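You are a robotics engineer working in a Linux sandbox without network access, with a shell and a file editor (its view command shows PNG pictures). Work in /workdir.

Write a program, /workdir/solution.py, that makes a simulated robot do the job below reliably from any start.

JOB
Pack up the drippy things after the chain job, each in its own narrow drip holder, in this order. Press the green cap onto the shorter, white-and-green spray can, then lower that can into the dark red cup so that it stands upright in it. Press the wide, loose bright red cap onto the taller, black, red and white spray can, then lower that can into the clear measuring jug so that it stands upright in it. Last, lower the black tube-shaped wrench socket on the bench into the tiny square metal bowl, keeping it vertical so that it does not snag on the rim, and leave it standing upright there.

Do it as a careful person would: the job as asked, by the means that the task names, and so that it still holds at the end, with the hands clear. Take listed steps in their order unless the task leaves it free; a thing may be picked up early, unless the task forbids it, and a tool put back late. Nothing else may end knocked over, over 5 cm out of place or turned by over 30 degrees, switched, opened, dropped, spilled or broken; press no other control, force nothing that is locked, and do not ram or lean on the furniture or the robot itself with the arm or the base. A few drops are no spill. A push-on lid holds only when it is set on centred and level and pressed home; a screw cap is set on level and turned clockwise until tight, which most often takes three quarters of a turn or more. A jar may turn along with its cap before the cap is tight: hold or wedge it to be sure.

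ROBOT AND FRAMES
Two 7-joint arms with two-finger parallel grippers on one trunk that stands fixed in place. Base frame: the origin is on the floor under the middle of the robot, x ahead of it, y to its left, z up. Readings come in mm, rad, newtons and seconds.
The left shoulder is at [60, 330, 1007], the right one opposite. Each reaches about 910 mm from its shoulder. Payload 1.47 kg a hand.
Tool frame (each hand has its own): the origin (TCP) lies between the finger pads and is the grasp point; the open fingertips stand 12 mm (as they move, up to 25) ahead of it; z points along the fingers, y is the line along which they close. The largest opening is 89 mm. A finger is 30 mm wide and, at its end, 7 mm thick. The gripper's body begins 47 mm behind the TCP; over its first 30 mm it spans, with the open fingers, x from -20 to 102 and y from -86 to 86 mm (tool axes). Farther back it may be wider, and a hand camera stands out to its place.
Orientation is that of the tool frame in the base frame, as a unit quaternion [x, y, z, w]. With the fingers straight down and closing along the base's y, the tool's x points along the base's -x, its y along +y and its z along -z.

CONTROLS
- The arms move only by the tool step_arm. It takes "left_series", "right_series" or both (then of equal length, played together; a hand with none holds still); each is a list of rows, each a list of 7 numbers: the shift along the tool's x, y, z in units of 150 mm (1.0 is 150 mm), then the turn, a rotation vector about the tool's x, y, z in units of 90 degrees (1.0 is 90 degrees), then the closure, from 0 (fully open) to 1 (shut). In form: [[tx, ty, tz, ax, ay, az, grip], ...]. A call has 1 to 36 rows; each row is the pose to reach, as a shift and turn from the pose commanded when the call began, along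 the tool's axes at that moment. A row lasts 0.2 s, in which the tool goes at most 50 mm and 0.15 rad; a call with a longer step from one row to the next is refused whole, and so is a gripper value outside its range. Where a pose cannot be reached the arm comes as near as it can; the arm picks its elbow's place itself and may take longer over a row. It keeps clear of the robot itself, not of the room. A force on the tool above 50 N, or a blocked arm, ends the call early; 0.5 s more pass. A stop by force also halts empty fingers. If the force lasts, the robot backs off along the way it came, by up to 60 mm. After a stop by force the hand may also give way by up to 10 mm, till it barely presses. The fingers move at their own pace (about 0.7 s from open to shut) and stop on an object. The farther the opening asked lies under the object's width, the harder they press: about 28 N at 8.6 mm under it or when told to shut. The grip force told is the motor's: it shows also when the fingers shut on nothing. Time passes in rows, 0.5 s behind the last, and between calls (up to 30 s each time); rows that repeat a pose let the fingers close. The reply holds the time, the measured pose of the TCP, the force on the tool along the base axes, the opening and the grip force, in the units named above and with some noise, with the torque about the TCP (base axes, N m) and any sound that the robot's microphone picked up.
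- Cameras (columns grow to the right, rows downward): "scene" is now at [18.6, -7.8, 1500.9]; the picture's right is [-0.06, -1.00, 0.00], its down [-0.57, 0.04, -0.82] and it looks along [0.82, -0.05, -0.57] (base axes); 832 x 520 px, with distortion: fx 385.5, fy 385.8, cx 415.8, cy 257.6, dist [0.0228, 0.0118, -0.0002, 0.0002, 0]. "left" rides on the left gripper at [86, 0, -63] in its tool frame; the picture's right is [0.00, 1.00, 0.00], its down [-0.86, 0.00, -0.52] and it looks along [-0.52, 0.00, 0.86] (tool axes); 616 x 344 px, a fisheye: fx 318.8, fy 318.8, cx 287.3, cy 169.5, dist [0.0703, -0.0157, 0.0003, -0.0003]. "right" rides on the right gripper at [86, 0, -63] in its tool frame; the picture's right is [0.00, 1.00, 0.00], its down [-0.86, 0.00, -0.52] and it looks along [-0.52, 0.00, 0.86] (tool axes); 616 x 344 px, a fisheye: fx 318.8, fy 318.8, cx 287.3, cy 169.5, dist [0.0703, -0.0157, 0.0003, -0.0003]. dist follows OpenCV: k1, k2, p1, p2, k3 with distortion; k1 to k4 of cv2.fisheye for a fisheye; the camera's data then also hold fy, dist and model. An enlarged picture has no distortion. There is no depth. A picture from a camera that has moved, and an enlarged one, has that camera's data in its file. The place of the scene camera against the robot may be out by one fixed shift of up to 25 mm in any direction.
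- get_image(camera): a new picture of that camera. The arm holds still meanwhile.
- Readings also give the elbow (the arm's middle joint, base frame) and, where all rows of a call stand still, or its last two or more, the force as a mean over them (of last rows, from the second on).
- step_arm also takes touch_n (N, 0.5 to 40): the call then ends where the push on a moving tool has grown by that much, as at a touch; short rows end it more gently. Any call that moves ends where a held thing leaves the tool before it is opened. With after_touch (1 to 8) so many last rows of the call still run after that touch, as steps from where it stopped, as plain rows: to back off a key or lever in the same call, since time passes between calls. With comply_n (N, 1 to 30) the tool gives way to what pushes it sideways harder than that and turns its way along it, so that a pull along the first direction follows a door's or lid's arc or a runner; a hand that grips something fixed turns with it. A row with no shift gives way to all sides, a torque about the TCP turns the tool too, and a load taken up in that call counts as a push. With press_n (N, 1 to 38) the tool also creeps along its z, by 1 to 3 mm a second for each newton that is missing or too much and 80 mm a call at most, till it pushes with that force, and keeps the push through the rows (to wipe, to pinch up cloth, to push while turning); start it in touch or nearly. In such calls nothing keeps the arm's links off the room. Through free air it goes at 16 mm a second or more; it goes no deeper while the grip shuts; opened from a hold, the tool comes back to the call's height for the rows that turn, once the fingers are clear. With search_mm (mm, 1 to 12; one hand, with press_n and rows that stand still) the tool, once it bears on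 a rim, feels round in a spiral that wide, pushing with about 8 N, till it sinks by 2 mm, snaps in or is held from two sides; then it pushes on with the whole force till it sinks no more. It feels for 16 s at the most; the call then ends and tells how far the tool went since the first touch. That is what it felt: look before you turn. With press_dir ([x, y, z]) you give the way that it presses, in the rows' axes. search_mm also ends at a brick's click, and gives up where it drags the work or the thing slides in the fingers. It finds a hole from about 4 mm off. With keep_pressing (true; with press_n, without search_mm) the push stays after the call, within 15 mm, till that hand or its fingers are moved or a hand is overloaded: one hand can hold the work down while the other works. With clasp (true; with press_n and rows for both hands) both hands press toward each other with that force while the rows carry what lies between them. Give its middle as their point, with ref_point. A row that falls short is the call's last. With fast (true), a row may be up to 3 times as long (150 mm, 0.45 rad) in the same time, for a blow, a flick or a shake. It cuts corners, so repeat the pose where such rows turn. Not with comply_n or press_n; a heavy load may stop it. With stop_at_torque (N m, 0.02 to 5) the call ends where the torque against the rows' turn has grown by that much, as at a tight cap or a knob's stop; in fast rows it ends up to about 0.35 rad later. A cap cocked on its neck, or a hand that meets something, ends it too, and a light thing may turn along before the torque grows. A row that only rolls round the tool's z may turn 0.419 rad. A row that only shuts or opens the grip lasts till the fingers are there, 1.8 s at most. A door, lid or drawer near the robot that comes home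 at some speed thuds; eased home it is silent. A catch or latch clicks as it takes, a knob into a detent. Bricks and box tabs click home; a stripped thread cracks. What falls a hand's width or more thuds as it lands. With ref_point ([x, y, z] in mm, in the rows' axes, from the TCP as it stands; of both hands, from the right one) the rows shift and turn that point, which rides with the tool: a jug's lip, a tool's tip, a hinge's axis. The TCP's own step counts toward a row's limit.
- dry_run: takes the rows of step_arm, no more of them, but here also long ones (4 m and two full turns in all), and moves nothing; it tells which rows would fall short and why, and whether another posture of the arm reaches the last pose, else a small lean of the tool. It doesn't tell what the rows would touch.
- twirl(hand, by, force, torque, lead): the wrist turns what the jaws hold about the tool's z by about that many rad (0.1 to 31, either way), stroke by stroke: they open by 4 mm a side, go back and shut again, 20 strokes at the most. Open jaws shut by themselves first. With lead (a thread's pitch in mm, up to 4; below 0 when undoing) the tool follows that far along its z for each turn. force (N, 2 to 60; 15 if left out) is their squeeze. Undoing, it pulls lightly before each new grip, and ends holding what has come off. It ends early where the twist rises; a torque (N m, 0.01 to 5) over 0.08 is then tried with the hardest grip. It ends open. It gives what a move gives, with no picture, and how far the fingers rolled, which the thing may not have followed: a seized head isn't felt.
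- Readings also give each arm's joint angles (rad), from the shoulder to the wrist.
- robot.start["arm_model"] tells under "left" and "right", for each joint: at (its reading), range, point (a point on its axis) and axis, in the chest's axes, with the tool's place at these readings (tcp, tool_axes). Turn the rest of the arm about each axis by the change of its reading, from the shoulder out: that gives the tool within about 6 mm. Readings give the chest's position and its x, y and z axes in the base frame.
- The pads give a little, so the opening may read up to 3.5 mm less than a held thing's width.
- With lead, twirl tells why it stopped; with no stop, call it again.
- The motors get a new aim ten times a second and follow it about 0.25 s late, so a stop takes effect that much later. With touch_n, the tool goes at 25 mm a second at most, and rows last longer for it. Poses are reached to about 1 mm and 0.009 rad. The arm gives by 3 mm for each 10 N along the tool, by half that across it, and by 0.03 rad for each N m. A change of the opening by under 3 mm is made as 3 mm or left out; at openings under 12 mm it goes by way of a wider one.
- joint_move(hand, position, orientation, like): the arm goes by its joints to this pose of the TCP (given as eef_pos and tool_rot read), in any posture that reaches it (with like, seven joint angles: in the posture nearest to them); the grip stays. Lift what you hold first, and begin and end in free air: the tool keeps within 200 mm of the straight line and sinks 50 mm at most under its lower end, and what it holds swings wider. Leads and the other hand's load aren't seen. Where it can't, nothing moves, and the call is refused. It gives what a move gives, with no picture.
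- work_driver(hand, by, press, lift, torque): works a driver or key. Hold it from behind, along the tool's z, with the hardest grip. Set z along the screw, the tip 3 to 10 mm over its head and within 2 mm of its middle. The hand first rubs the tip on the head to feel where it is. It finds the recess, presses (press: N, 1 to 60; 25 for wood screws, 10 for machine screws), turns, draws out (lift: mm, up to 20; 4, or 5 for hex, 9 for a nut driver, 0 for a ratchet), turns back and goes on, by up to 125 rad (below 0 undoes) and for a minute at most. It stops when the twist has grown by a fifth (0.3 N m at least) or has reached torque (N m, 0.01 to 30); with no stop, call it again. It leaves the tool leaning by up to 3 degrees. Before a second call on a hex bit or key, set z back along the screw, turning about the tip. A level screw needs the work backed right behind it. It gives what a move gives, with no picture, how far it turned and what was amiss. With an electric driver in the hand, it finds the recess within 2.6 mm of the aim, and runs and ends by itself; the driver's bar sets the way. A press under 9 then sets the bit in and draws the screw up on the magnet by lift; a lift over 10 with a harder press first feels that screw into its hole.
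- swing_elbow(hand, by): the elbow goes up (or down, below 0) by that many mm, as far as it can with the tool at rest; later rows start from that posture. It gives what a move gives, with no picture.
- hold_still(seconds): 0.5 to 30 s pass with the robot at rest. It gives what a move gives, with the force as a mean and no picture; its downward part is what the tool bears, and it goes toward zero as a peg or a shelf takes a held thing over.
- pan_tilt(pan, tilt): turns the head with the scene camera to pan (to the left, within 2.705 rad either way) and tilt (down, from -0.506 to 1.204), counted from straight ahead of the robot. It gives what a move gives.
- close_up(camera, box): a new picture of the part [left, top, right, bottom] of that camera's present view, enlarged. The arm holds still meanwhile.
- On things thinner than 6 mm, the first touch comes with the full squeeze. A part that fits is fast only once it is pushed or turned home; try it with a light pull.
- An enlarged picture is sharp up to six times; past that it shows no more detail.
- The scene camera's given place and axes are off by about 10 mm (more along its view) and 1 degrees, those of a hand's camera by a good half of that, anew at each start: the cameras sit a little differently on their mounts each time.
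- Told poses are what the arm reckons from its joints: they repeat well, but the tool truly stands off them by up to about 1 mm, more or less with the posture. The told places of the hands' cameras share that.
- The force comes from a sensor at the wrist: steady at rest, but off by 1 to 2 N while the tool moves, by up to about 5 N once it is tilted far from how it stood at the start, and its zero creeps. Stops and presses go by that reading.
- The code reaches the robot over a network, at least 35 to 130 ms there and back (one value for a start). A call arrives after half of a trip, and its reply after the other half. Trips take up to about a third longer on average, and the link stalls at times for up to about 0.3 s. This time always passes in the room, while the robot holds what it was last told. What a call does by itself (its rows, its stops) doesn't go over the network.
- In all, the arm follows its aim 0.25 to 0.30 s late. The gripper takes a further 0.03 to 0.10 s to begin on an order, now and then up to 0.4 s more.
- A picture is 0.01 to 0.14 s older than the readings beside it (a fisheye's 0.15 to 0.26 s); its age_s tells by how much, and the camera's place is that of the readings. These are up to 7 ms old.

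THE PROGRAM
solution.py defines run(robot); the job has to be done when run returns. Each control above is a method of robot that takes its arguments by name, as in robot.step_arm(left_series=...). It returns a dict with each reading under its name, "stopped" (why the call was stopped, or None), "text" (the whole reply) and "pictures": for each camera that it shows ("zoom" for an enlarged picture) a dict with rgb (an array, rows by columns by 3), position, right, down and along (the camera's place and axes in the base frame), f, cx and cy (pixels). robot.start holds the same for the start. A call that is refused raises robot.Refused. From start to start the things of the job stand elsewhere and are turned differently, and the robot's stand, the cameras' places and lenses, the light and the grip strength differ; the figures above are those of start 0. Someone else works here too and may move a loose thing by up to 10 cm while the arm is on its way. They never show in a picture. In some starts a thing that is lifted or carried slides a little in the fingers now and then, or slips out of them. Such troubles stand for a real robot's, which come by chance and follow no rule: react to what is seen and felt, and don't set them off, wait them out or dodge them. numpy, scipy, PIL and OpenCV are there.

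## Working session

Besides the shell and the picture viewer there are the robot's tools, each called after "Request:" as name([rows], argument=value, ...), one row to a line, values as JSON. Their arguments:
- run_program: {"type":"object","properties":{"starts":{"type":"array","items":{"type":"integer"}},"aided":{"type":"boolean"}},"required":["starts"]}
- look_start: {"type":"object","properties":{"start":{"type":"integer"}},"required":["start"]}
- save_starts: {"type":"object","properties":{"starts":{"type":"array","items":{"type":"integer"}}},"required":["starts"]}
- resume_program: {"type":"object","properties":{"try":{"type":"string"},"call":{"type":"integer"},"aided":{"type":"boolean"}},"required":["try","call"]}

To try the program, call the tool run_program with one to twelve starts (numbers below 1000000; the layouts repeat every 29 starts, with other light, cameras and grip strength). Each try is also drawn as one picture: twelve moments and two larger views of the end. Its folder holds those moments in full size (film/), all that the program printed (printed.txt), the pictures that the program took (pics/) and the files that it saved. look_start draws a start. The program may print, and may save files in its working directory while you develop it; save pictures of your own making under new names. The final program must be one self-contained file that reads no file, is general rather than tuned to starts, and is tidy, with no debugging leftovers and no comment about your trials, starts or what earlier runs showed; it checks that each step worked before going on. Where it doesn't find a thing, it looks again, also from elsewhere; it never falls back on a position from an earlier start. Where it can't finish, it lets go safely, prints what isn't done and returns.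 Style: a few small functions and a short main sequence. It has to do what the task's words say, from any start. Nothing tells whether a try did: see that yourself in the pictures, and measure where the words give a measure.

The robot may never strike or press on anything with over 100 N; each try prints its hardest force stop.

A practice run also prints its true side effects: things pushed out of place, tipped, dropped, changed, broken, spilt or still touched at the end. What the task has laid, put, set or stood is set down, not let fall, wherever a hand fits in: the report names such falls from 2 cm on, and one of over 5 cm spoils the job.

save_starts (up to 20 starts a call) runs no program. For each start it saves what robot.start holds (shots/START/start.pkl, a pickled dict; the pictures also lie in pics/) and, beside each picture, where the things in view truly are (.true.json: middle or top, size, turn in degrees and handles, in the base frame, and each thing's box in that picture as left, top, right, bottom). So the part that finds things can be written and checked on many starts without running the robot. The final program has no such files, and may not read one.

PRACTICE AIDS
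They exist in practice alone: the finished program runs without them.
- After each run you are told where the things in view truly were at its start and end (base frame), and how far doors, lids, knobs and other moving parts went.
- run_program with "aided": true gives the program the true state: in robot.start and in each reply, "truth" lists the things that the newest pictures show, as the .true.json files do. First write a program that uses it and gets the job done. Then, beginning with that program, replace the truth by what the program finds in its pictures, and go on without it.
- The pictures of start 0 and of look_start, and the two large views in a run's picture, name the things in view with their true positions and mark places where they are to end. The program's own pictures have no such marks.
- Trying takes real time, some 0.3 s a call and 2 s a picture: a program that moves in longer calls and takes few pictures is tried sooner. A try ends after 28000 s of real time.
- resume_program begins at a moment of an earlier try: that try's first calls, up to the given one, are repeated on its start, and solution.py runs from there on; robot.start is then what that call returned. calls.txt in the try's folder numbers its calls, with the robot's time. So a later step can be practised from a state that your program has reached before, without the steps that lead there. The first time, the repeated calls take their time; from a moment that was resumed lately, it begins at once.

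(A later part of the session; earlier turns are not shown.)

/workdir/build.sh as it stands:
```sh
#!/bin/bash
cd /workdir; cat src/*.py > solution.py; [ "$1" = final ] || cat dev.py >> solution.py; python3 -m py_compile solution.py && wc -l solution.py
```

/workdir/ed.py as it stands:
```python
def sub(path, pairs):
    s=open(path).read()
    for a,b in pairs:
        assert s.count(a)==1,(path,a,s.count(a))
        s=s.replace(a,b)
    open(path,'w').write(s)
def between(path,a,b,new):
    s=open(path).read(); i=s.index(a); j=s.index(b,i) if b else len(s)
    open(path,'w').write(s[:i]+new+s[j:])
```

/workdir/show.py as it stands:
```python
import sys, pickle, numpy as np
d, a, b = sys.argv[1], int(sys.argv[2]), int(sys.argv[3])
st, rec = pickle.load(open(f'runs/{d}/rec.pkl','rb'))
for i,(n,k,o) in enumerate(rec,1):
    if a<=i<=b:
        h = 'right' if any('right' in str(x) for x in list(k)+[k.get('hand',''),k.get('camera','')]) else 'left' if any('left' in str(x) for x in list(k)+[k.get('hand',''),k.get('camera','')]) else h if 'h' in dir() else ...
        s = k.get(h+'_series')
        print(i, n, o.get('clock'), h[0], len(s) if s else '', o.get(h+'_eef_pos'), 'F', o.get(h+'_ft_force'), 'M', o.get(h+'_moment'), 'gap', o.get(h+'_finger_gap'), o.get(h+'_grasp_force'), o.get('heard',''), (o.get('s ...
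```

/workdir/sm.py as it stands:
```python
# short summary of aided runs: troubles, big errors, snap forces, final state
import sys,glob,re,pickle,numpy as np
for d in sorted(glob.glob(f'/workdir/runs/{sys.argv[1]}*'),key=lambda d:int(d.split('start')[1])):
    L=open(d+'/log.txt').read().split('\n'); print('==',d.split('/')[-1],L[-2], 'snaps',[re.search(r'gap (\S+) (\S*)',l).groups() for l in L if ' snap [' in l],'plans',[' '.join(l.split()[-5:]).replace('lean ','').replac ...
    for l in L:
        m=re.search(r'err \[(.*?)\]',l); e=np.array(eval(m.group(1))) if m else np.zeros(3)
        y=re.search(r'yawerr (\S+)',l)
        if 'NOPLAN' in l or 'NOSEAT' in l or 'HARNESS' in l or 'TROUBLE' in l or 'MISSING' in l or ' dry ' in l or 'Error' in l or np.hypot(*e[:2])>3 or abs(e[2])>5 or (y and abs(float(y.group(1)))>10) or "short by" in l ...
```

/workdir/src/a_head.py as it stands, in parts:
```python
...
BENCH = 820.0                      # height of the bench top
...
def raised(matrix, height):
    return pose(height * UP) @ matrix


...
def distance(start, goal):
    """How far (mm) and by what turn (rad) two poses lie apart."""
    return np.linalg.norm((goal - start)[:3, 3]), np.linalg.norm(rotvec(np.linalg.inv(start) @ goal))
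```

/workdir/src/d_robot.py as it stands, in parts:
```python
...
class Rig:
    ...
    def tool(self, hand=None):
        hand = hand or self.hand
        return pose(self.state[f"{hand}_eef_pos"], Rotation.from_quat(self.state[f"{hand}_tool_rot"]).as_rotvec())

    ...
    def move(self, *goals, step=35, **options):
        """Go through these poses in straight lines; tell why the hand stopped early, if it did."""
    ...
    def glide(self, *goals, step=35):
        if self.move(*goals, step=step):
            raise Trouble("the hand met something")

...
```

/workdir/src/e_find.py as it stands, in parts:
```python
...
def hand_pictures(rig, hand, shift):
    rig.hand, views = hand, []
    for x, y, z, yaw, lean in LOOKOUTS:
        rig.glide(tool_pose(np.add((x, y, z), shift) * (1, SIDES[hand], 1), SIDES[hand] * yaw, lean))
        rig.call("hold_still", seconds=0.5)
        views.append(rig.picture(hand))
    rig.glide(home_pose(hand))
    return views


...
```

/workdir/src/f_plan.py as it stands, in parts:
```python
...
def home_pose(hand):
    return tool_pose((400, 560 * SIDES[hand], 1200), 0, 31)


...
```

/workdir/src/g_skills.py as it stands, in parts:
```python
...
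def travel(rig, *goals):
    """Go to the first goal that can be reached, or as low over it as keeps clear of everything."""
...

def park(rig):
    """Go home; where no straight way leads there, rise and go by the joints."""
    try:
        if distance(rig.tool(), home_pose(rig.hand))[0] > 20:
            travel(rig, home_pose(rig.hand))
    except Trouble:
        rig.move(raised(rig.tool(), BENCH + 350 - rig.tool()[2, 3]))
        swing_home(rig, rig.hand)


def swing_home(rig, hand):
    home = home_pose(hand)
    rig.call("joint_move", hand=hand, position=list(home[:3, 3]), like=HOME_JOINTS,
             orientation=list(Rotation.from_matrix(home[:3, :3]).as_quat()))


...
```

```bash
cd /workdir && cat ed.py && python3 - <<'EOF'
from ed import *
between('src/g_skills.py','def park(rig):','def swing_home','''def park(rig):
    """Go home, or where no straight way leads there, just up; then take the home posture by the joints."""
    try:
        if distance(rig.tool(), home_pose(rig.hand))[0] > 20:
            travel(rig, home_pose(rig.hand))
    except Trouble:
        rig.move(raised(rig.tool(), BENCH + 350 - rig.tool()[2, 3]))
    swing_home(rig, rig.hand)


''')
sub('src/e_find.py',[("    rig.glide(home_pose(hand))\n    return views","    park(rig)\n    return views")])
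EOF
sed -n 1,35p src/g_skills.py
```

```text
def sub(path, pairs):
    s=open(path).read()
    for a,b in pairs:
        assert s.count(a)==1,(path,a,s.count(a))
        s=s.replace(a,b)
    open(path,'w').write(s)
def between(path,a,b,new):
    s=open(path).read(); i=s.index(a); j=s.index(b,i) if b else len(s)
    open(path,'w').write(s[:i]+new+s[j:])
# ---------------------------------------------------------------- handling

def travel(rig, *goals):
    """Go to the first goal that can be reached, or as low over it as keeps clear of everything."""
    for goal in goals:
        way = way_to(rig, goal)
        if way:
            rig.glide(*way)
            return rig.align(way[-1], within=3)
    raise Trouble("no free way")


def park(rig):
    """Go home, or where no straight way leads there, just up; then take the home posture by the joints."""
    try:
        if distance(rig.tool(), home_pose(rig.hand))[0] > 20:
            travel(rig, home_pose(rig.hand))
    except Trouble:
        rig.move(raised(rig.tool(), BENCH + 350 - rig.tool()[2, 3]))
    swing_home(rig, rig.hand)


def swing_home(rig, hand):
    home = home_pose(hand)
    rig.call("joint_move", hand=hand, position=list(home[:3, 3]), like=HOME_JOINTS,
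             orientation=list(Rotation.from_matrix(home[:3, :3]).as_quat()))


def look_over(rig, tool, thing, above_middle=0):
    """Draw back from a pose till the hand's camera has the thing by that angle over its middle, and look.
    Where the arm cannot, it goes aside instead."""
    offset = apply(tool, (86, 0, -63)) - (thing.top if thing.upright else thing.middle)
    heading = np.cross(UP, tool[:3, 1])
    slant = np.arctan2(tool[:3, 2] @ heading, -tool[2, 2]) + np.radians(above_middle - 31)
    back = np.clip(offset @ heading + offset[2] * np.tan(slant), 0, 200) * heading
```

```bash
cd /workdir && python3 - <<'EOF'
from ed import *
sub('src/e_find.py',[("    park(rig)\n    return views","    rig.glide(home_pose(hand))\n    swing_home(rig, hand)\n    return views")])
EOF
./build.sh
```

```text
1214 solution.py
```

Request:
run_program(starts=[0,1,2,21,22,23,24,25,26,27,28,13], aided=true)

```text
start 0: the program ran to its end; ended at 328 s after 246 calls; force stops 0; side effects: none; picture: runs/019_start0/film.png
truly, at the start (base frame, mm): chain lube can middle [652.0, 153.0, 901.0], turned 60.0 degrees; dark red parts cup middle [795.0, 74.0, 843.0], turned -77.0 degrees; spray can middle [671.0, -512.0, 909.0], turned -25.0 degrees; measuring jug middle [601.0, -143.0, 892.0], turned -105.0 degrees; extra-large impact socket middle [563.0, 190.0, 840.0], turned -53.0 degrees; float bowl middle [651.0, 15.0, 832.0], turned 157.0 degrees
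truly, at the end (base frame, mm): chain lube can middle [794.0, 73.0, 905.0], turned 60.0 degrees; dark red parts cup middle [795.0, 74.0, 843.0], turned -77.0 degrees; spray can middle [606.0, -127.0, 913.0], turned 16.0 degrees; measuring jug middle [601.0, -143.0, 892.0], turned -105.0 degrees; extra-large impact socket middle [651.0, 15.0, 844.0], turned -63.0 degrees; float bowl middle [651.0, 15.0, 832.0], turned 157.0 degrees
truly, parts that move: left workbench drawer slides from 0 (shut) to 545 (open) mm: 0 at the start, 0 to 0 on the way, 0 at the end; right workbench drawer slides from 0 (shut) to 545 (open) mm: 0 at the start, 0 to 0 on the way, 0 at the end

start 1: the program ran to its end; ended at 334 s after 262 calls; force stops 0; side effects: none; picture: runs/019_start1/film.png
truly, at the start (base frame, mm): chain lube can middle [528.0, 186.0, 901.0], turned 47.0 degrees; dark red parts cup middle [790.0, 124.0, 843.0], turned 39.0 degrees; spray can middle [601.0, -278.0, 909.0], turned 154.0 degrees; measuring jug middle [634.0, -129.0, 892.0], turned -21.0 degrees; extra-large impact socket middle [632.0, 246.0, 840.0], turned 60.0 degrees; float bowl middle [681.0, 25.0, 832.0], turned -115.0 degrees
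truly, at the end (base frame, mm): chain lube can middle [791.0, 124.0, 905.0], turned 46.0 degrees; dark red parts cup middle [790.0, 124.0, 843.0], turned 38.0 degrees; spray can middle [619.0, -124.0, 913.0], turned 164.0 degrees; measuring jug middle [634.0, -129.0, 892.0], turned -21.0 degrees; extra-large impact socket middle [682.0, 25.0, 844.0], turned 43.0 degrees; float bowl middle [681.0, 25.0, 832.0], turned -115.0 degrees
truly, parts that move: right workbench drawer slides from 0 (shut) to 545 (open) mm: 0 at the start, 0 to 0 on the way, 0 at the end; left workbench drawer slides from 0 (shut) to 545 (open) mm: 0 at the start, 0 to 0 on the way, 0 at the end

start 2: the program ran to its end; ended at 313 s after 248 calls; force stops 0; side effects: none; picture: runs/019_start2/film.png
truly, at the start (base frame, mm): chain lube can middle [678.0, 142.0, 901.0], turned 93.0 degrees; dark red parts cup middle [838.0, 90.0, 843.0], turned 134.0 degrees; spray can middle [639.0, -520.0, 909.0], turned 51.0 degrees; measuring jug middle [567.0, -153.0, 892.0], turned -20.0 degrees; extra-large impact socket middle [502.0, 112.0, 840.0], turned 66.0 degrees; float bowl middle [695.0, 59.0, 832.0], turned -31.0 degrees; lid middle [590.0, -370.0, 846.0], turned 0.0 degrees
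truly, at the end (base frame, mm): chain lube can middle [837.0, 90.0, 905.0], turned 93.0 degrees; dark red parts cup middle [838.0, 90.0, 843.0], turned 134.0 degrees; spray can middle [553.0, -147.0, 913.0], turned 91.0 degrees; measuring jug middle [567.0, -153.0, 892.0], turned -20.0 degrees; extra-large impact socket middle [695.0, 59.0, 844.0], turned 76.0 degrees; float bowl middle [695.0, 59.0, 832.0], turned -31.0 degrees
truly, parts that move: right workbench drawer slides from 0 (shut) to 545 (open) mm: 0 at the start, 0 to 0 on the way, 0 at the end; left workbench drawer slides from 0 (shut) to 545 (open) mm: 0 at the start, 0 to 0 on the way, 0 at the end

start 21: the program ran to its end; ended at 373 s after 279 calls; force stops 0; side effects: none; picture: runs/019_start21/film.png
truly, at the start (base frame, mm): chain lube can middle [573.0, 150.0, 901.0], turned 35.0 degrees; dark red parts cup middle [888.0, 76.0, 843.0], turned -167.0 degrees; spray can middle [606.0, -235.0, 909.0], turned 117.0 degrees; measuring jug middle [704.0, -95.0, 892.0], turned 0.0 degrees; extra-large impact socket middle [796.0, 51.0, 840.0], turned 161.0 degrees; float bowl middle [693.0, 256.0, 832.0], turned 82.0 degrees
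truly, at the end (base frame, mm): chain lube can middle [889.0, 76.0, 905.0], turned 34.0 degrees; dark red parts cup middle [888.0, 76.0, 843.0], turned -167.0 degrees; spray can middle [689.0, -93.0, 913.0], turned 126.0 degrees; measuring jug middle [704.0, -95.0, 892.0], turned 0.0 degrees; extra-large impact socket middle [693.0, 256.0, 844.0], turned 152.0 degrees; float bowl middle [693.0, 256.0, 832.0], turned 82.0 degrees
truly, parts that move: left workbench drawer slides from 0 (shut) to 545 (open) mm: 0 at the start, 0 to 0 on the way, 0 at the end; right workbench drawer slides from 0 (shut) to 545 (open) mm: 0 at the start, 0 to 0 on the way, 0 at the end
the hand does not get there
the short can has to be taken anew

start 22: the program ran to its end; ended at 303 s after 235 calls; force stops 0; side effects: none; picture: runs/019_start22/film.png
truly, at the start (base frame, mm): chain lube can middle [611.0, 383.0, 901.0], turned 173.0 degrees; dark red parts cup middle [882.0, 85.0, 843.0], turned 177.0 degrees; spray can middle [649.0, -529.0, 909.0], turned -21.0 degrees; measuring jug middle [566.0, -176.0, 892.0], turned -105.0 degrees; extra-large impact socket middle [720.0, -27.0, 840.0], turned 78.0 degrees; float bowl middle [650.0, 81.0, 832.0], turned 87.0 degrees
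truly, at the end (base frame, mm): chain lube can middle [883.0, 86.0, 905.0], turned 143.0 degrees; dark red parts cup middle [882.0, 85.0, 843.0], turned 177.0 degrees; spray can middle [572.0, -161.0, 913.0], turned 20.0 degrees; measuring jug middle [566.0, -176.0, 892.0], turned -105.0 degrees; extra-large impact socket middle [650.0, 80.0, 844.0], turned 87.0 degrees; float bowl middle [650.0, 81.0, 832.0], turned 87.0 degrees
truly, parts that move: left workbench drawer slides from 0 (shut) to 545 (open) mm: 0 at the start, 0 to 0 on the way, 0 at the end; right workbench drawer slides from 0 (shut) to 545 (open) mm: 0 at the start, 0 to 0 on the way, 0 at the end

start 23: the program ran to its end; ended at 328 s after 250 calls; force stops 0; side effects: none; picture: runs/019_start23/film.png
truly, at the start (base frame, mm): chain lube can middle [467.0, 218.0, 901.0], turned 97.0 degrees; dark red parts cup middle [757.0, 70.0, 843.0], turned 159.0 degrees; spray can middle [646.0, -396.0, 909.0], turned 104.0 degrees; measuring jug middle [591.0, -159.0, 892.0], turned 83.0 degrees; extra-large impact socket middle [481.0, 129.0, 840.0], turned -93.0 degrees; float bowl middle [618.0, 58.0, 832.0], turned 94.0 degrees; lid middle [540.0, -370.0, 846.0], turned 0.0 degrees
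truly, at the end (base frame, mm): chain lube can middle [756.0, 70.0, 905.0], turned 96.0 degrees; dark red parts cup middle [757.0, 70.0, 843.0], turned 159.0 degrees; spray can middle [590.0, -173.0, 913.0], turned 134.0 degrees; measuring jug middle [591.0, -159.0, 892.0], turned 83.0 degrees; extra-large impact socket middle [618.0, 58.0, 844.0], turned -112.0 degrees; float bowl middle [618.0, 58.0, 832.0], turned 94.0 degrees
truly, parts that move: left workbench drawer slides from 0 (shut) to 545 (open) mm: 0 at the start, 0 to 0 on the way, 0 at the end; right workbench drawer slides from 0 (shut) to 545 (open) mm: 0 at the start, 0 to 0 on the way, 0 at the end

start 24: the program ran to its end; ended at 324 s after 260 calls; force stops 0; side effects: none; picture: runs/019_start24/film.png
truly, at the start (base frame, mm): chain lube can middle [540.0, 247.0, 901.0], turned -131.0 degrees; dark red parts cup middle [683.0, 110.0, 843.0], turned 177.0 degrees; spray can middle [514.0, -497.0, 909.0], turned 107.0 degrees; measuring jug middle [584.0, -168.0, 892.0], turned -9.0 degrees; extra-large impact socket middle [662.0, 368.0, 840.0], turned 154.0 degrees; float bowl middle [448.0, -27.0, 832.0], turned 158.0 degrees; lid middle [540.0, -370.0, 846.0], turned 0.0 degrees
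truly, at the end (base frame, mm): chain lube can middle [683.0, 109.0, 905.0], turned -141.0 degrees; dark red parts cup middle [683.0, 110.0, 843.0], turned 177.0 degrees; spray can middle [570.0, -167.0, 913.0], turned 146.0 degrees; measuring jug middle [584.0, -168.0, 892.0], turned -9.0 degrees; extra-large impact socket middle [448.0, -26.0, 844.0], turned 115.0 degrees; float bowl middle [448.0, -27.0, 832.0], turned 158.0 degrees
truly, parts that move: left workbench drawer slides from 0 (shut) to 545 (open) mm: 0 at the start, 0 to 0 on the way, 0 at the end; right workbench drawer slides from 0 (shut) to 545 (open) mm: 0 at the start, 0 to 0 on the way, 0 at the end

start 25: the program ran to its end; ended at 368 s after 265 calls; force stops 0; side effects: none; picture: runs/019_start25/film.png
truly, at the start (base frame, mm): chain lube can middle [651.0, 62.0, 901.0], turned -92.0 degrees; dark red parts cup middle [781.0, -31.0, 843.0], turned 68.0 degrees; spray can middle [646.0, -443.0, 909.0], turned 91.0 degrees; measuring jug middle [563.0, -183.0, 892.0], turned -131.0 degrees; extra-large impact socket middle [541.0, 154.0, 840.0], turned 169.0 degrees; float bowl middle [616.0, 158.0, 832.0], turned -58.0 degrees
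truly, at the end (base frame, mm): chain lube can middle [781.0, -31.0, 905.0], turned -103.0 degrees; dark red parts cup middle [781.0, -31.0, 843.0], turned 68.0 degrees; spray can middle [575.0, -170.0, 913.0], turned 121.0 degrees; measuring jug middle [563.0, -183.0, 892.0], turned -131.0 degrees; extra-large impact socket middle [616.0, 158.0, 844.0], turned 160.0 degrees; float bowl middle [616.0, 158.0, 832.0], turned -57.0 degrees
truly, parts that move: left workbench drawer slides from 0 (shut) to 545 (open) mm: 0 at the start, 0 to 0 on the way, 0 at the end; right workbench drawer slides from 0 (shut) to 545 (open) mm: 0 at the start, 0 to 0 on the way, 0 at the end

start 26: the program ran to its end; ended at 334 s after 235 calls; force stops 0; side effects: none; picture: runs/019_start26/film.png
truly, at the start (base frame, mm): chain lube can middle [682.0, 237.0, 901.0], turned -143.0 degrees; dark red parts cup middle [706.0, 112.0, 843.0], turned -178.0 degrees; spray can middle [512.0, -165.0, 909.0], turned 106.0 degrees; measuring jug middle [558.0, 17.0, 892.0], turned -92.0 degrees; extra-large impact socket middle [491.0, 322.0, 840.0], turned -122.0 degrees; float bowl middle [594.0, 307.0, 832.0], turned -108.0 degrees
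truly, at the end (base frame, mm): chain lube can middle [707.0, 112.0, 905.0], turned -153.0 degrees; dark red parts cup middle [706.0, 112.0, 843.0], turned -178.0 degrees; spray can middle [560.0, 33.0, 913.0], turned 126.0 degrees; measuring jug middle [558.0, 17.0, 892.0], turned -92.0 degrees; extra-large impact socket middle [595.0, 307.0, 844.0], turned -122.0 degrees; float bowl middle [594.0, 307.0, 832.0], turned -108.0 degrees
truly, parts that move: right workbench drawer slides from 0 (shut) to 545 (open) mm: 0 at the start, 0 to 0 on the way, 0 at the end; left workbench drawer slides from 0 (shut) to 545 (open) mm: 0 at the start, 0 to 0 on the way, 0 at the end

start 27: the program ran to its end; ended at 319 s after 234 calls; force stops 0; side effects: none; picture: runs/019_start27/film.png
truly, at the start (base frame, mm): chain lube can middle [559.0, 186.0, 901.0], turned 1.0 degrees; dark red parts cup middle [830.0, 72.0, 843.0], turned -15.0 degrees; spray can middle [723.0, -204.0, 909.0], turned 50.0 degrees; measuring jug middle [532.0, -132.0, 892.0], turned -114.0 degrees; extra-large impact socket middle [666.0, 71.0, 840.0], turned 153.0 degrees; float bowl middle [669.0, 159.0, 832.0], turned -112.0 degrees
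truly, at the end (base frame, mm): chain lube can middle [830.0, 72.0, 905.0], turned 1.0 degrees; dark red parts cup middle [830.0, 72.0, 843.0], turned -15.0 degrees; spray can middle [539.0, -120.0, 913.0], turned 60.0 degrees; measuring jug middle [532.0, -132.0, 892.0], turned -114.0 degrees; extra-large impact socket middle [669.0, 158.0, 844.0], turned 151.0 degrees; float bowl middle [669.0, 159.0, 832.0], turned -112.0 degrees
truly, parts that move: right workbench drawer slides from 0 (shut) to 545 (open) mm: 0 at the start, 0 to 0 on the way, 0 at the end; left workbench drawer slides from 0 (shut) to 545 (open) mm: 0 at the start, 0 to 0 on the way, 0 at the end

start 28: the program ran to its end; ended at 351 s after 247 calls; force stops 0; side effects: none; picture: runs/019_start28/film.png
truly, at the start (base frame, mm): chain lube can middle [744.0, 87.0, 901.0], turned -152.0 degrees; dark red parts cup middle [733.0, -43.0, 843.0], turned -75.0 degrees; spray can middle [662.0, -447.0, 909.0], turned -176.0 degrees; measuring jug middle [505.0, -226.0, 892.0], turned 59.0 degrees; extra-large impact socket middle [583.0, -67.0, 840.0], turned 103.0 degrees; float bowl middle [495.0, 128.0, 832.0], turned 62.0 degrees
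truly, at the end (base frame, mm): chain lube can middle [734.0, -44.0, 905.0], turned -163.0 degrees; dark red parts cup middle [733.0, -43.0, 843.0], turned -75.0 degrees; spray can middle [500.0, -239.0, 913.0], turned -156.0 degrees; measuring jug middle [505.0, -226.0, 892.0], turned 59.0 degrees; extra-large impact socket middle [496.0, 127.0, 844.0], turned 113.0 degrees; float bowl middle [495.0, 128.0, 832.0], turned 62.0 degrees; lid middle [500.0, -239.0, 997.0], turned 20.0 degrees
truly, parts that move: left workbench drawer slides from 0 (shut) to 545 (open) mm: 0 at the start, 0 to 0 on the way, 0 at the end; right workbench drawer slides from 0 (shut) to 545 (open) mm: 0 at the start, 0 to 0 on the way, 0 at the end

start 13: the program ran to its end; ended at 322 s after 249 calls; force stops 0; side effects: none; picture: runs/019_start13/film.png
truly, at the start (base frame, mm): chain lube can middle [589.0, 438.0, 901.0], turned 7.0 degrees; dark red parts cup middle [781.0, 109.0, 843.0], turned 8.0 degrees; spray can middle [697.0, -422.0, 909.0], turned -2.0 degrees; measuring jug middle [555.0, -101.0, 892.0], turned -12.0 degrees; extra-large impact socket middle [791.0, 23.0, 840.0], turned 69.0 degrees; float bowl middle [523.0, 155.0, 832.0], turned 95.0 degrees
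truly, at the end (base frame, mm): chain lube can middle [781.0, 108.0, 905.0], turned -23.0 degrees; dark red parts cup middle [781.0, 109.0, 843.0], turned 8.0 degrees; spray can middle [541.0, -100.0, 913.0], turned 37.0 degrees; measuring jug middle [555.0, -101.0, 892.0], turned -11.0 degrees; extra-large impact socket middle [523.0, 154.0, 844.0], turned 38.0 degrees; float bowl middle [523.0, 155.0, 832.0], turned 95.0 degrees
truly, parts that move: right workbench drawer slides from 0 (shut) to 545 (open) mm: 0 at the start, 0 to 0 on the way, 0 at the end; left workbench drawer slides from 0 (shut) to 545 (open) mm: 0 at the start, 0 to 0 on the way, 0 at the end
```

```bash
cd /workdir && python3 sm.py 019 | cut -c1-260
```

```text
== 019_start0 [246] cpu 63 snaps [('66.0', '16'), ('0.0', '28')] plans ['left 30 -0', 'left 30 -20', 'right 30 -0', 'right 30 -20', 'left 30 -20']
    [207] find jug  ([604.3, -128.3, 820.0], 0.0) [0.08, 0.13, 0.1, 0.1] err [-0.5, 0.7, 0.5] truetilt 0 yawerr 43
    [245] find jug  ([603.9, -128.8, 820.0], 0.0) [0.06, 0.13, 0.11, 0.11] err [-0.9, 0.2, 0.5] truetilt 0 yawerr 64
== 019_start1 [262] cpu 54 snaps [('0.0', '23'), ('0.0', '23')] plans ['left 30 -0', 'left 30 -20', 'right 45 50', 'right 30 10', 'left 30 -10']
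== 019_start2 [248] cpu 49 snaps [('0.0', '28'), ('65.9', '16')] plans ['left 30 -0', 'left 38 -20', 'right 30 -0', 'right 30 -20', 'left 30 -30']
== 019_start13 [249] cpu 48 snaps [('66.1', '20'), ('0.0', '23')] plans ['left 45 70', 'left 30 10', 'right 30 -0', 'right 30 -10', 'left 45 10']
    [143] hold red cap [0.12, 0.14, 0.12, 0.1] grip [3.4, -0.4, 27.2] tilt 0.2 err [-4.1, 1.0, 3.2] truetilt 0
== 019_start21 [279] cpu 53 snaps [('65.9', '16'), ('64.8', '20')] plans ['left 30 -0', 'left 60 -20', 'left 60 -20', 'right 30 10', 'right 30 10', 'left 38 -0']
    [101] TROUBLE the hand does not get there
    [105] dry left hand would fall short: ro 1 is at the shoulder); short by 19.0 mm and 0.0 rad; another posture of the arm reaches th
    [106] dry left hand would fall short: ro 1 is at the shoulder); short by 19.0 mm and 0.035 rad; another posture of the arm reaches 
    [107] dry left hand would fall short: ro 1 is at the shoulder); short by 19.0 mm and 0.035 rad; another posture of the arm reaches 
    [108] dry left hand would fall short: ro 1 is at the shoulder); short by 19.0 mm and 0.087 rad; another posture of the arm reaches 
    [108] NOSEAT 27
    [117] TROUBLE the short can has to be taken anew
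    [278] find jug  ([689.1, -95.0, 820.0], 0.0) [0.14] err [-0.4, 0.0, 0.5] truetilt 0 yawerr -15
== 019_start22 [235] cpu 52 snaps [('65.9', '16'), ('64.6', '20')] plans ['left 30 -0', 'left 53 10', 'right 30 -10', 'right 30 -20', 'left 30 -30']
== 019_start23 [250] cpu 63 snaps [('0.0', '28'), ('66.1', '16')] plans ['left 30 -0', 'left 30 -20', 'right 38 -0', 'right 30 -10', 'right 30 50']
    [249] find jug  ([588.1, -173.8, 820.0], 0.0) [0.1, 0.14, 0.13, 0.12] err [-1.1, -0.4, 0.5] truetilt 0 yawerr -53
== 019_start24 [260] cpu 51 snaps [('0.0', '23'), ('0.0', '23')] plans ['left 30 -50', 'left 30 -10', 'right 30 -20', 'right 30 -20', 'left 30 -0']
== 019_start25 [265] cpu 60 snaps [('0.0', '28'), ('0.0', '23')] plans ['right 30 50', 'right 30 30', 'right 38 -10', 'right 30 -10', 'left 30 -10']
== 019_start26 [235] cpu 56 snaps [('65.5', '20'), ('66.0', '20')] plans ['left 23 50', 'left 30 -10', 'right 30 -0', 'left 30 -50', 'left 30 -0']
    [195] find jug  ([558.3, 32.3, 820.0], 0.0) [0.1, 0.14, 0.13, 0.13] err [-0.2, 0.8, 0.5] truetilt 0 yawerr 49
    [234] find jug  ([558.1, 31.9, 820.0], 0.0) [0.06, 0.13, 0.13, 0.13] err [-0.4, 0.4, 0.5] truetilt 0 yawerr 68
== 019_start27 [234] cpu 61 snaps [('66.0', '16'), ('66.0', '20')] plans ['left 30 -0', 'left 38 -20', 'right 30 -0', 'right 30 10', 'left 30 -20']
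    [233] find jug  ([537.8, -119.7, 820.0], 0.0) [0.07, 0.11, 0.1, 0.1] err [-0.1, -0.9, 0.5] truetilt 0 yawerr 49
== 019_start28 [247] cpu 56 snaps [('0.0', '23'), ('64.8', '20')] plans ['left 30 -0', 'left 30 -20', 'right 30 -10', 'right 30 -10', 'left 30 -40']
    [246] find jug  ([498.1, -238.5, 820.0], 0.0) [0.1, 0.14, 0.13, 0.12] err [0.6, -0.1, 0.5] truetilt 0 yawerr -43
```

```bash
cd /workdir && grep -n "" runs/019_start21/log.txt | sed -n 20,75p | cut -c1-210; python3 show.py 019_start21 86 102 | cut -c1-150; grep "red cap" runs/019_start13/log.txt | cut -c1-200
```

```text
20:[67] step_arm t 111.7 left [571.2, 149.4, 981.5] F [-2.6, 0.2, 8.6] gap 65.9 8   []
21:[68] step_arm t 113.4 left [571.0, 149.6, 981.0] F [-2.0, 0.0, 11.7] gap 65.9 12   []
22:[69] step_arm t 115.0 left [570.7, 149.4, 980.5] F [-3.7, 0.7, 16.0] gap 65.9 16  snap []
23:[70] step_arm t 116.6 left [567.9, 151.0, 980.6] F [1.1, -1.5, 1.4] gap 65.9 1.5   []
24:[76] find red cap  ([639.5, -370.2, 820.0], 0.0) [0.37] err [-0.5, -0.2, -0.5] truetilt 0
25:[76] find cup  ([887.0, 75.8, 820.0], 0.0) [0.24] err [-1.0, -0.2, -0.5] truetilt 0
26:[76] find tall can  ([604.8, -234.8, 820.0], 0.0) [0.19] err [-1.2, 0.2, 0.5] truetilt 0
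27:[76] find short can  ([569.1, 150.4, 820.0], 0.0) [0.26] err [-1.9, -0.6, 0.0] truetilt 0
28:[76] find socket  ([795.5, 50.7, 820.0], 0.0) [0.4] err [-0.5, -0.3, 0.0] truetilt 0
29:[76] find bowl  ([691.8, 255.1, 820.0], 0.0) [0.19] err [-1.2, -0.9, 0.0] truetilt 0
30:[76] find jug  ([688.9, -96.4, 820.0], 0.0) [0.18] err [-0.6, -1.4, 0.5] truetilt 0 yawerr 1
31:[77] plan short can [568.3, 150.7, 968.5] left lean 60.0 yaw -20.0
32:[82] find short can  ([569.3, 150.3, 820.0], 0.0) [0.26] err [-1.7, -0.7, 0.0] truetilt 0
33:[86] find short can  ([569.3, 150.2, 820.0], 0.0) [0.22] err [-1.7, -0.8, 0.0] truetilt 0
34:[92] hold short can [0.24, 0.24, 0.24, 0.24] grip [-0.4, 0.1, 148.7] tilt 0.1 err [-1.2, -0.4, -0.1] truetilt 0
35:[93] seat short can [887.0, 75.8, 824.0] up 1.0 lean 60.1 yaw -20.0
36:[97] hold short can [0.23, 0.23, 0.23, 0.22] grip [-0.1, -0.0, 147.6] tilt 0.4 err [-2.2, -0.8, -0.6] truetilt 0
37:[97] find cup  ([885.9, 75.6, 820.0], 0.0) [0.16] err [-2.1, -0.4, -0.5] truetilt 0
38:[98] step_arm t 151.9 left [812.9, 101.8, 1026.4] F [0.5, -1.0, -4.5] gap 65.6    ['left hand out of reach, approached as far as the arm can: row 7 (row 7: joint 1 at its end (1 is at the shoulder); short']
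39:[99] step_arm t 152.7 left [813.2, 102.2, 1026.8] F [0.1, -1.3, -4.6] gap 65.6    ['left hand out of reach, approached as far as the arm can: row 1 (row 1: joint 1 at its end (1 is at the shoulder); short']
40:[100] step_arm t 153.5 left [814.5, 103.3, 1025.5] F [-0.2, -1.5, -4.7] gap 65.6    ['left hand out of reach, approached as far as the arm can: row 1 (row 1: joint 1 at its end (1 is at the shoulder); short'
41:[101] step_arm t 154.3 left [814.9, 104.0, 1026.5] F [0.2, -1.3, -5.0] gap 65.6    ['left hand out of reach, approached as far as the arm can: row 1 (row 1: joint 1 at its end (1 is at the shoulder); short']
42:[101] TROUBLE the hand does not get there
43:[104] find red cap  ([639.6, -370.2, 820.0], 0.0) [0.39] err [-0.4, -0.2, -0.5] truetilt 0
44:[104] find cup  ([886.7, 75.5, 820.0], 0.0) [0.23] err [-1.3, -0.5, -0.5] truetilt 0
45:[104] find tall can  ([604.7, -234.7, 820.0], 0.0) [0.19] err [-1.3, 0.3, 0.5] truetilt 0
46:[104] find socket  ([795.6, 50.8, 820.0], 0.0) [0.39] err [-0.4, -0.2, 0.0] truetilt 0
47:[104] find bowl  ([691.9, 255.1, 820.0], 0.0) [0.2] err [-1.1, -0.9, 0.0] truetilt 0
48:[104] find jug  ([689.0, -96.4, 820.0], 0.0) [0.18] err [-0.5, -1.4, 0.5] truetilt 0 yawerr 1
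49:[105] dry left hand would fall short: ro 1 is at the shoulder); short by 19.0 mm and 0.0 rad; another posture of the arm reaches th
50:[106] dry left hand would fall short: ro 1 is at the shoulder); short by 19.0 mm and 0.035 rad; another posture of the arm reaches 
51:[107] dry left hand would fall short: ro 1 is at the shoulder); short by 19.0 mm and 0.035 rad; another posture of the arm reaches 
52:[108] dry left hand would fall short: ro 1 is at the shoulder); short by 19.0 mm and 0.087 rad; another posture of the arm reaches 
53:[108] NOSEAT 27
54:[109] seat short can [700.0, 100.0, 820.0] up 1.0 lean 60.0 yaw -20.0
55:[113] hold short can [0.18, 0.18, 0.18, 0.17] grip [-0.1, -0.1, 147.4] tilt 0.2 err [-2.5, -0.7, 0.2] truetilt 0
56:[116] step_arm t 165.0 left [700.1, 100.5, 968.0] F [0.2, -1.5, -3.8] gap 65.6   the force on the tool changed by as much as was asked; the   []
57:[117] TROUBLE the short can has to be taken anew
58:[122] find red cap  ([639.6, -370.2, 820.0], 0.0) [0.36] err [-0.4, -0.2, -0.5] truetilt 0
59:[122] find cup  ([887.0, 75.4, 820.0], 0.0) [0.25] err [-1.0, -0.6, -0.5] truetilt 0
60:[122] find tall can  ([604.6, -234.7, 820.0], 0.0) [0.19] err [-1.4, 0.3, 0.5] truetilt 0
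61:[122] find short can  ([701.2, 101.1, 820.0], 0.0) [0.26] err [-1.8, -0.9, 0.0] truetilt 0
62:[122] find socket  ([795.6, 50.8, 820.0], 0.0) [0.4] err [-0.4, -0.2, 0.0] truetilt 0
63:[122] find bowl  ([691.8, 255.1, 820.0], 0.0) [0.2] err [-1.2, -0.9, 0.0] truetilt 0
64:[122] find jug  ([688.9, -96.3, 820.0], 0.0) [0.19] err [-0.6, -1.3, 0.5] truetilt 0 yawerr 1
65:[123] plan short can [700.4, 101.4, 968.5] left lean 60.0 yaw -20.0
66:[128] find short can  ([701.4, 101.0, 820.0], 0.0) [0.25] err [-1.6, -1.0, 0.0] truetilt 0
67:[132] find short can  ([701.4, 101.0, 820.0], 0.0) [0.19] err [-1.6, -1.0, 0.0] truetilt 0
68:[138] hold short can [0.19, 0.2, 0.19, 0.19] grip [-0.5, 0.1, 148.8] tilt 0.2 err [-0.9, -1.0, 0.1] truetilt 0
69:[139] seat short can [887.0, 75.4, 824.0] up 1.0 lean 60.0 yaw -20.0
70:[143] hold short can [0.19, 0.19, 0.18, 0.18] grip [-0.5, 0.1, 148.8] tilt 0.2 err [-0.9, -0.8, 0.3] truetilt 0
71:[143] find cup  ([887.0, 75.4, 820.0], 0.0) [0.2] err [-1.0, -0.6, -0.5] truetilt 0
72:[147] hold short can [0.19, 0.19, 0.18, 0.16] grip [-0.5, 0.0, 148.9] tilt 0.2 err [-1.0, -0.9, -0.1] truetilt 0
73:[147] find cup  ([887.0, 75.5, 820.0], 0.0) [0.22] err [-1.0, -0.5, -0.5] truetilt 0
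74:[150] step_arm t 211.9 left [886.9, 75.9, 973.4] F [0.6, -1.5, -3.5] gap 65.6   the force on the tool changed by as much as was asked; the   []
75:[155] find short can  ([888.4, 75.4, 824.0], 0.0) [0.21] err [-0.6, -0.6, 0.0] truetilt 0
86 close_up None l  None F None M None gap None None  
87 step_arm 138.8 l 7 [569.0, 150.8, 968.7] F [0.2, -1.5, -1.8] M [0.04, -0.2, 0.18] gap 80.7 0.0  
88 step_arm 140.5 l 1 [568.7, 150.0, 968.9] F [-0.1, -1.5, -1.6] M [0.04, -0.19, 0.22] gap 65.6 28.0  
89 step_arm 141.8 l 3 [568.5, 150.7, 1014.1] F [0.2, -1.1, -4.7] M [0.01, -0.19, 0.13] gap 65.6 28.3  
90 hold_still 142.9 l  [568.4, 150.6, 1013.6] F [0.2, -1.4, -4.9] M [0.01, -0.21, 0.16] gap 65.6 27.3  
91 get_image None l  None F None M None gap None None  
92 close_up None l  None F None M None gap None None  
93 dry_run None l 17 None F None M None gap None None  
94 step_arm 146.4 l 8 [698.7, 144.0, 1027.8] F [0.0, -1.2, -4.5] M [0.03, -0.18, 0.17] gap 65.6 27.7  
95 hold_still 147.6 l  [698.4, 143.5, 1028.0] F [0.1, -1.3, -5.0] M [0.0, -0.22, 0.16] gap 65.6 27.5  
96 get_image None l  None F None M None gap None None  
97 close_up None l  None F None M None gap None None  
98 step_arm 151.9 l 11 [812.9, 101.8, 1026.4] F [0.5, -1.0, -4.5] M [0.02, -0.15, 0.12] gap 65.6 28.2  
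99 step_arm 152.7 l 6 [813.2, 102.2, 1026.8] F [0.1, -1.3, -4.6] M [0.03, -0.17, 0.16] gap 65.6 27.8  
100 step_arm 153.5 l 6 [814.5, 103.3, 1025.5] F [-0.2, -1.5, -4.7] M [0.04, -0.19, 0.19] gap 65.6 27.8  
101 step_arm 154.3 l 6 [814.9, 104.0, 1026.5] F [0.2, -1.3, -5.0] M [0.0, -0.2, 0.15] gap 65.6 27.5  
102 close_up None l  None F None M None gap None None  
[37] find red cap  ([590.5, -371.0, 820.0], 0.0) [0.27, -0.03] err [0.5, -1.0, -0.5] truetilt 0
[77] find red cap  ([590.7, -371.0, 820.0], 0.0) [0.33] err [0.7, -1.0, -0.5] truetilt 0
[116] find red cap  ([590.7, -371.0, 820.0], 0.0) [0.33] err [0.7, -1.0, -0.5] truetilt 0
[117] plan red cap [590.2, -371.0, 850.2] right lean 30.0 yaw -0.0
[122] find red cap  ([590.5, -371.0, 820.0], 0.0) [0.34] err [0.5, -1.0, -0.5] truetilt 0
[126] find red cap  ([590.4, -371.0, 820.0], 0.0) [0.29] err [0.4, -1.0, -0.5] truetilt 0
[134] hold red cap [0.22, 0.22, 0.2, 0.2] grip [-0.8, 0.3, 30.4] tilt 0.1 err [-0.3, 0.3, 0.2] truetilt 0
[135] seat red cap [696.9, -422.4, 967.5] up 1.0 lean 30.3 yaw -9.5
[139] hold red cap [0.15, 0.16, 0.15, 0.1] grip [-0.6, 0.3, 30.1] tilt 0.2 err [0.2, -0.4, 0.0] truetilt 0
[143] hold red cap [0.12, 0.14, 0.12, 0.1] grip [3.4, -0.4, 27.2] tilt 0.2 err [-4.1, 1.0, 3.2] truetilt 0
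[157] find red cap  ([702.4, -424.1, 967.5], 0.0) [0.25] err [1.4, -1.1, -1.0] truetilt 0
```

```bash
cd /workdir && cat rp.py | head -60; ls runs/019_start13/pics | sed -n 1,200p | tr '\n' ' ' | cut -c1-1800; sed -n '/\[143\]/,/\[160\]/p' runs/019_start13/log.txt | cut -c1-170
```

```text
"""offline replay helpers"""
import pickle,glob,os,sys,time
exec(''.join(open(f).read() for f in sorted(glob.glob('/workdir/src/*.py'))))
np.set_printoptions(precision=2,suppress=True,linewidth=200)
TN = {'short can': 'chain lube can', 'tall can': 'spray can', 'cup': 'dark red parts cup', 'jug': 'measuring jug', 'socket': 'extra-large impact socket', 'bowl': 'float bowl', 'green cap': 'lid46', 'red cap': 'lid51'}
class Shot: pass
def shots(d):
    """every picture of a run: .view (uncalibrated, robot masked), .state, .truth, .n"""
    d='/workdir/runs/'+d
    st,rec=pickle.load(open(d+'/rec.pkl','rb'))
    files=[f for f in sorted(glob.glob(d+'/pics/*.png'),key=lambda f:int(os.path.basename(f).split('_')[0])) if not os.path.basename(f).startswith('000')]
    class R:
        start=st; Refused=KeyError
    r=R(); rig=Rig(r); truth={}; out=[]
    for i,(n,k,o) in enumerate(rec,1):
        for t in o.get('truth',[]):
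            truth[t['name']+(str(int(t['size'][2])) if t['name']=='lid' else '')]=t
        if n in('get_image','close_up'):
            s=Shot(); s.n=i; s.camera=k['camera']; s.zoom=n=='close_up'; s.file=files.pop(0); s.data=next(iter(o['pictures'].values()))
            s.state=dict(rig.state); s.truth={a:truth[b] for a,b in TN.items() if b in truth}; out.append(s)
        else: rig.state.update(o)
    return out
def view_of(s,mounts={},wood={}):
    class R:
        start=s.state; Refused=KeyError
        def get_image(self,camera): return {'pictures':{camera:dict(s.data,rgb=cv2.imread(s.file)[...,::-1])}}
    rig=Rig(R()); rig.mounts,rig.wood=mounts,wood
    return rig.picture(s.camera)
def rig_of(s):
    class R: start=s.state
    return Rig(R())
def calib(d,S=None):
    f=f'/workdir/runs/{d}/cal.pkl'
    if not os.path.exists(f):
        S=S or shots(d); V=[view_of(s) for s in S[1:12]]; M=calibrate(V)
        for v in V: v.pose=v.pose@M[v.camera]
        pickle.dump((M,{c:wood_colour([v for v in V if v.camera==c]) for c in M}),open(f,'wb'))
    return pickle.load(open(f,'rb'))
def true_pose(t,name):
    y=np.radians(t['yaw']); c=np.array(t['centre'],float)
    if name=='jug': c-=14.5*np.array([np.cos(y),np.sin(y),0])
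    c[2]-=t['size'][2]/2
    if abs(c[2]-BENCH)<1: c[2]=BENCH
    return pose(c,y*UP)
def draw(view,things,k=2,crop=True):
    im=cv2.resize(np.ascontiguousarray(view.data['rgb'][...,::-1]),None,fx=k,fy=k,interpolation=cv2.INTER_CUBIC)
    P=[]
    for th in things:
        p,_=outline(th,view.eye); px=(view.project(p)+.5)*k-.5; P.append(px)
        for q,f in zip(px,view.read(view.image,view.project(p)[None])[1][0]): cv2.circle(im,(int(round(q[0])),int(round(q[1]))),1,(0,255,255) if f else (255,0,0),-1)
    if crop:
        P=np.vstack(P); c=(P.min(0)+P.max(0))/2; h=max(P.max(0)-P.min(0))/2+15*k
        im=cv2.warpAffine(im,np.array([[200/h,0,200-c[0]*200/h],[0,200/h,200-c[1]*200/h]]),(400,400),flags=cv2.INTER_AREA)
    return im
def sheet(ims,n=3,name='m'):
    ims=ims+[ims[0]*0]*(-len(ims)%n)
    cv2.imwrite(f'/workdir/my/{name}.png',np.vstack([np.hstack(ims[i:i+n]) for i in range(0,len(ims),n)]))
000_left.json 000_left.png 000_right.json 000_right.png 000_scene.json 000_scene.png 005_scene.json 005_scene.png 008_zoom.json 008_zoom.png 009_zoom.json 009_zoom.png 010_zoom.json 010_zoom.png 013_left.json 013_left.png 017_left.json 017_left.png 021_left.json 021_left.png 024_left.json 024_left.png 030_right.json 030_right.png 034_right.json 034_right.png 037_right.json 037_right.png 041_right.json 041_right.png 051_left.json 051_left.png 052_zoom.json 052_zoom.png 055_left.json 055_left.png 056_zoom.json 056_zoom.png 062_left.json 062_left.png 063_zoom.json 063_zoom.png 068_left.json 068_left.png 069_zoom.json 069_zoom.png 072_left.json 072_left.png 073_zoom.json 073_zoom.png 089_zoom.json 089_zoom.png 090_zoom.json 090_zoom.png 092_zoom.json 092_zoom.png 097_left.json 097_left.png 098_zoom.json 098_zoom.png 102_left.json 102_left.png 103_zoom.json 103_zoom.png 110_left.json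 110_left.png 111_zoom.json 111_zoom.png 116_left.json 116_left.png 117_zoom.json 117_zoom.png 120_left.json 120_left.png 121_zoom.json 121_zoom.png 130_left.json 130_left.png 131_zoom.json 131_zoom.png 134_zoom.json 134_zoom.png 135_zoom.json 135_zoom.png 136_zoom.json 136_zoom.png 142_right.json 142_right.png 143_zoom.json 143_zoom.png 146_right.json 146_right.png 147_zoom.json 147_zoom.png 155_right.json 155_right.png 156_zoom.json 156_zoom.png 160_right.json 160_right.png 162_zoom.json 162_zoom.png 165_right.json 165_right.png 166_zoom.json 166_zoom.png 180_right.json 180_right.png 182_zoom.json 182_zoom.png 196_zoom.json 196_zoom.png 197_zoom.json 197_zoom.png 198_zoom.json 198_zoom.png 204_right.json 204_right.png 205_zoom.json 205_zoom.png 208_right.json 208_right.png 209_zoom.json 209_zoom.png 214_right.json 214_right.png 215_zoom.json 215_zoom.png 220_right.json 220_right.png 221_zoom.js
[143] hold red cap [0.12, 0.14, 0.12, 0.1] grip [3.4, -0.4, 27.2] tilt 0.2 err [-4.1, 1.0, 3.2] truetilt 0
[143] find tall can  ([697.2, -422.8, 820.0], 0.0) [0.18] err [0.2, -0.8, 0.5] truetilt 0
[146] step_arm t 193.1 right [701.0, -423.4, 998.9] F [0.4, 1.1, 2.0] gap 66.1   the force on the tool changed by as much as was asked; the   []
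[147] step_arm t 194.7 right [700.9, -423.1, 998.7] F [0.1, 1.5, 3.8] gap 66.1 4   []
[148] step_arm t 196.3 right [700.7, -422.5, 998.7] F [-1.4, 1.6, 8.1] gap 66.1 8   []
[149] step_arm t 197.9 right [700.6, -422.5, 998.6] F [-1.0, 1.4, 11.9] gap 66.1 12   []
[150] step_arm t 199.4 right [700.3, -422.4, 998.4] F [-0.1, 1.4, 15.8] gap 66.1 16   []
[151] step_arm t 201.0 right [700.5, -422.3, 997.9] F [-2.0, 0.9, 19.9] gap 66.1 20   []
[152] step_arm t 202.6 right [697.7, -422.7, 999.4] F [2.6, 0.1, 3.6] gap 66.1 1.5   []
[157] find red cap  ([702.4, -424.1, 967.5], 0.0) [0.25] err [1.4, -1.1, -1.0] truetilt 0
[162] step_arm t 212.2 right [704.7, -424.6, 1048.1] F [0.7, -0.2, 1.5] gap 0.0   the force on the tool changed by as much as was asked; the   []
[163] step_arm t 213.8 right [705.2, -424.5, 1047.8] F [-1.2, -0.1, 7.4] gap 0.0 8   []
[164] step_arm t 215.4 right [704.7, -424.2, 1047.6] F [0.1, -0.2, 12.1] gap 0.0 13   []
[165] step_arm t 217.0 right [704.4, -424.2, 1047.3] F [0.0, -0.3, 17.8] gap 0.0 18   []
[166] step_arm t 218.6 right [704.0, -424.6, 1046.3] F [-1.8, 0.6, 21.7] gap 0.0 23  snap []
[167] step_arm t 220.1 right [702.2, -424.3, 1047.1] F [1.8, -0.1, 3.6] gap 0.0 1.5   []
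[172] find cup  ([780.9, 108.1, 820.0], 0.0) [0.22] err [-0.1, -0.9, -0.5] truetilt 0
[172] find tall can  ([701.9, -423.3, 820.0], 0.0) [0.28] err [0.9, -1.3, 0.5] truetilt 0
[172] find short can  ([780.8, 107.7, 824.0], 0.0) [0.31] err [-0.2, -0.3, 0.0] truetilt 0
[172] find socket  ([791.5, 22.4, 820.0], 0.0) [0.39] err [0.5, -0.6, 0.0] truetilt 0
[172] find bowl  ([522.9, 153.6, 820.0], 0.0) [0.19] err [-0.1, -1.4, 0.0] truetilt 0
[172] find jug  ([540.7, -99.5, 820.0], 0.0) [0.16] err [-0.2, -1.5, 0.5] truetilt 0 yawerr 1
[173] plan tall can [701.4, -423.2, 993.7] right lean 30.0 yaw -10.0
[178] find tall can  ([701.8, -423.4, 820.0], 0.0) [0.29] err [0.8, -1.4, 0.5] truetilt 0
[182] find tall can  ([701.7, -423.4, 820.0], 0.0) [0.26] err [0.7, -1.4, 0.5] truetilt 0
[188] hold tall can [0.21, 0.22, 0.21, 0.2] grip [-1.1, 0.2, 173.6] tilt 0.1 err [0.1, -0.7, 0.5] truetilt 0
[189] seat tall can [540.7, -99.5, 823.0] up 1.0 lean 30.2 yaw 29.4
[193] hold tall can [0.19, 0.2, 0.2, 0.19] grip [-1.1, 0.2, 174.3] tilt 0.5 err [0.5, -0.1, -1.1] truetilt 0
[193] find jug  ([541.3, -99.5, 820.0], 0.0) [0.15] err [0.5, -1.5, 0.5] truetilt 0 yawerr 1
[197] hold tall can [0.21, 0.21, 0.21, 0.19] grip [-1.2, 0.2, 174.4] tilt 0.3 err [0.2, 0.2, -0.7] truetilt 1
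[197] find jug  ([541.3, -99.7, 820.0], 0.0) [0.18] err [0.5, -1.7, 0.5] truetilt 0 yawerr 1
[200] step_arm t 262.4 right [540.2, -100.6, 997.6] F [-0.3, 0.5, -3.5] gap 65.4   the force on the tool changed by as much as was asked; the   []
[205] find tall can  ([541.3, -100.6, 823.0], 0.0) [0.23] err [0.3, -0.6, -0.5] truetilt 0
[210] find cup  ([780.9, 108.1, 820.0], 0.0) [0.22] err [-0.1, -0.9, -0.5] truetilt 0
[210] find tall can  ([541.3, -100.8, 823.0], 0.0) [0.25] err [0.3, -0.8, -0.5] truetilt 0
[210] find short can  ([780.9, 107.7, 824.0], 0.0) [0.3] err [-0.1, -0.3, 0.0] truetilt 0
[210] find socket  ([791.5, 22.3, 820.0], 0.0) [0.39] err [0.5, -0.7, 0.0] truetilt 0
[210] find bowl  ([522.9, 153.6, 820.0], 0.0) [0.19] err [-0.1, -1.4, 0.0] truetilt 0
[210] find jug  ([540.9, -99.7, 820.0], 0.0) [0.13] err [0.1, -1.5, 0.5] truetilt 0 yawerr -1
[211] plan socket [787.4, 21.6, 871.9] left lean 45.0 yaw 10.0
[216] find socket  ([791.1, 22.2, 820.0], 0.0) [0.24] err [0.1, -0.8, 0.0] truetilt 0
[220] find socket  ([791.0, 22.1, 820.0], 0.0) [0.28] err [0.0, -0.9, 0.0] truetilt 0
[226] hold socket [0.17, 0.17, 0.17, 0.15] grip [-4.1, 0.3, 51.3] tilt 0.0 err [0.1, -0.3, -0.8] truetilt 0
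[227] seat socket [522.9, 153.6, 823.0] up 1.0 lean 45.0 yaw -20.2
[231] hold socket [0.14, 0.15, 0.14, 0.14] grip [-4.2, 0.7, 51.3] tilt 0.3 err [0.3, -0.7, 1.4] truetilt 0
[231] find bowl  ([522.8, 153.4, 820.0], 0.0) [0.15] err [-0.2, -1.6, 0.0] truetilt 0
[235] hold socket [0.12, 0.14, 0.13, 0.12] grip [-4.1, 0.9, 52.2] tilt 0.2 err [-0.9, -0.8, -0.6] truetilt 0
[235] find bowl  ([522.2, 153.3, 820.0], 0.0) [0.12] err [-0.8, -1.7, 0.0] truetilt 0
[238] step_arm t 309.3 left [519.1, 155.7, 876.0] F [0.1, 0.3, 0.9] gap 28.1   the force on the tool changed by as much as was asked; the   []
[243] find socket  ([522.9, 153.3, 823.0], 0.0) [0.24] err [-0.1, -0.7, -1.0] truetilt 0
[248] find cup  ([780.9, 108.1, 820.0], 0.0) [0.21] err [-0.1, -0.9, -0.5] truetilt 0
[248] find tall can  ([541.3, -100.9, 823.0], 0.0) [0.25] err [0.3, -0.9, -0.5] truetilt 0
[248] find short can  ([780.9, 107.7, 824.0], 0.0) [0.31] err [-0.1, -0.3, 0.0] truetilt 0
[248] find socket  ([523.5, 153.5, 823.0], 0.0) [0.33] err [0.5, -0.5, -1.0] truetilt 0
[248] find bowl  ([522.6, 153.5, 820.0], 0.0) [0.17] err [-0.4, -1.5, 0.0] truetilt 0
[248] find jug  ([540.7, -99.7, 820.0], 0.0) [0.14] err [-0.1, -1.5, 0.5] truetilt 0 yawerr -2
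[249] cpu 48
```

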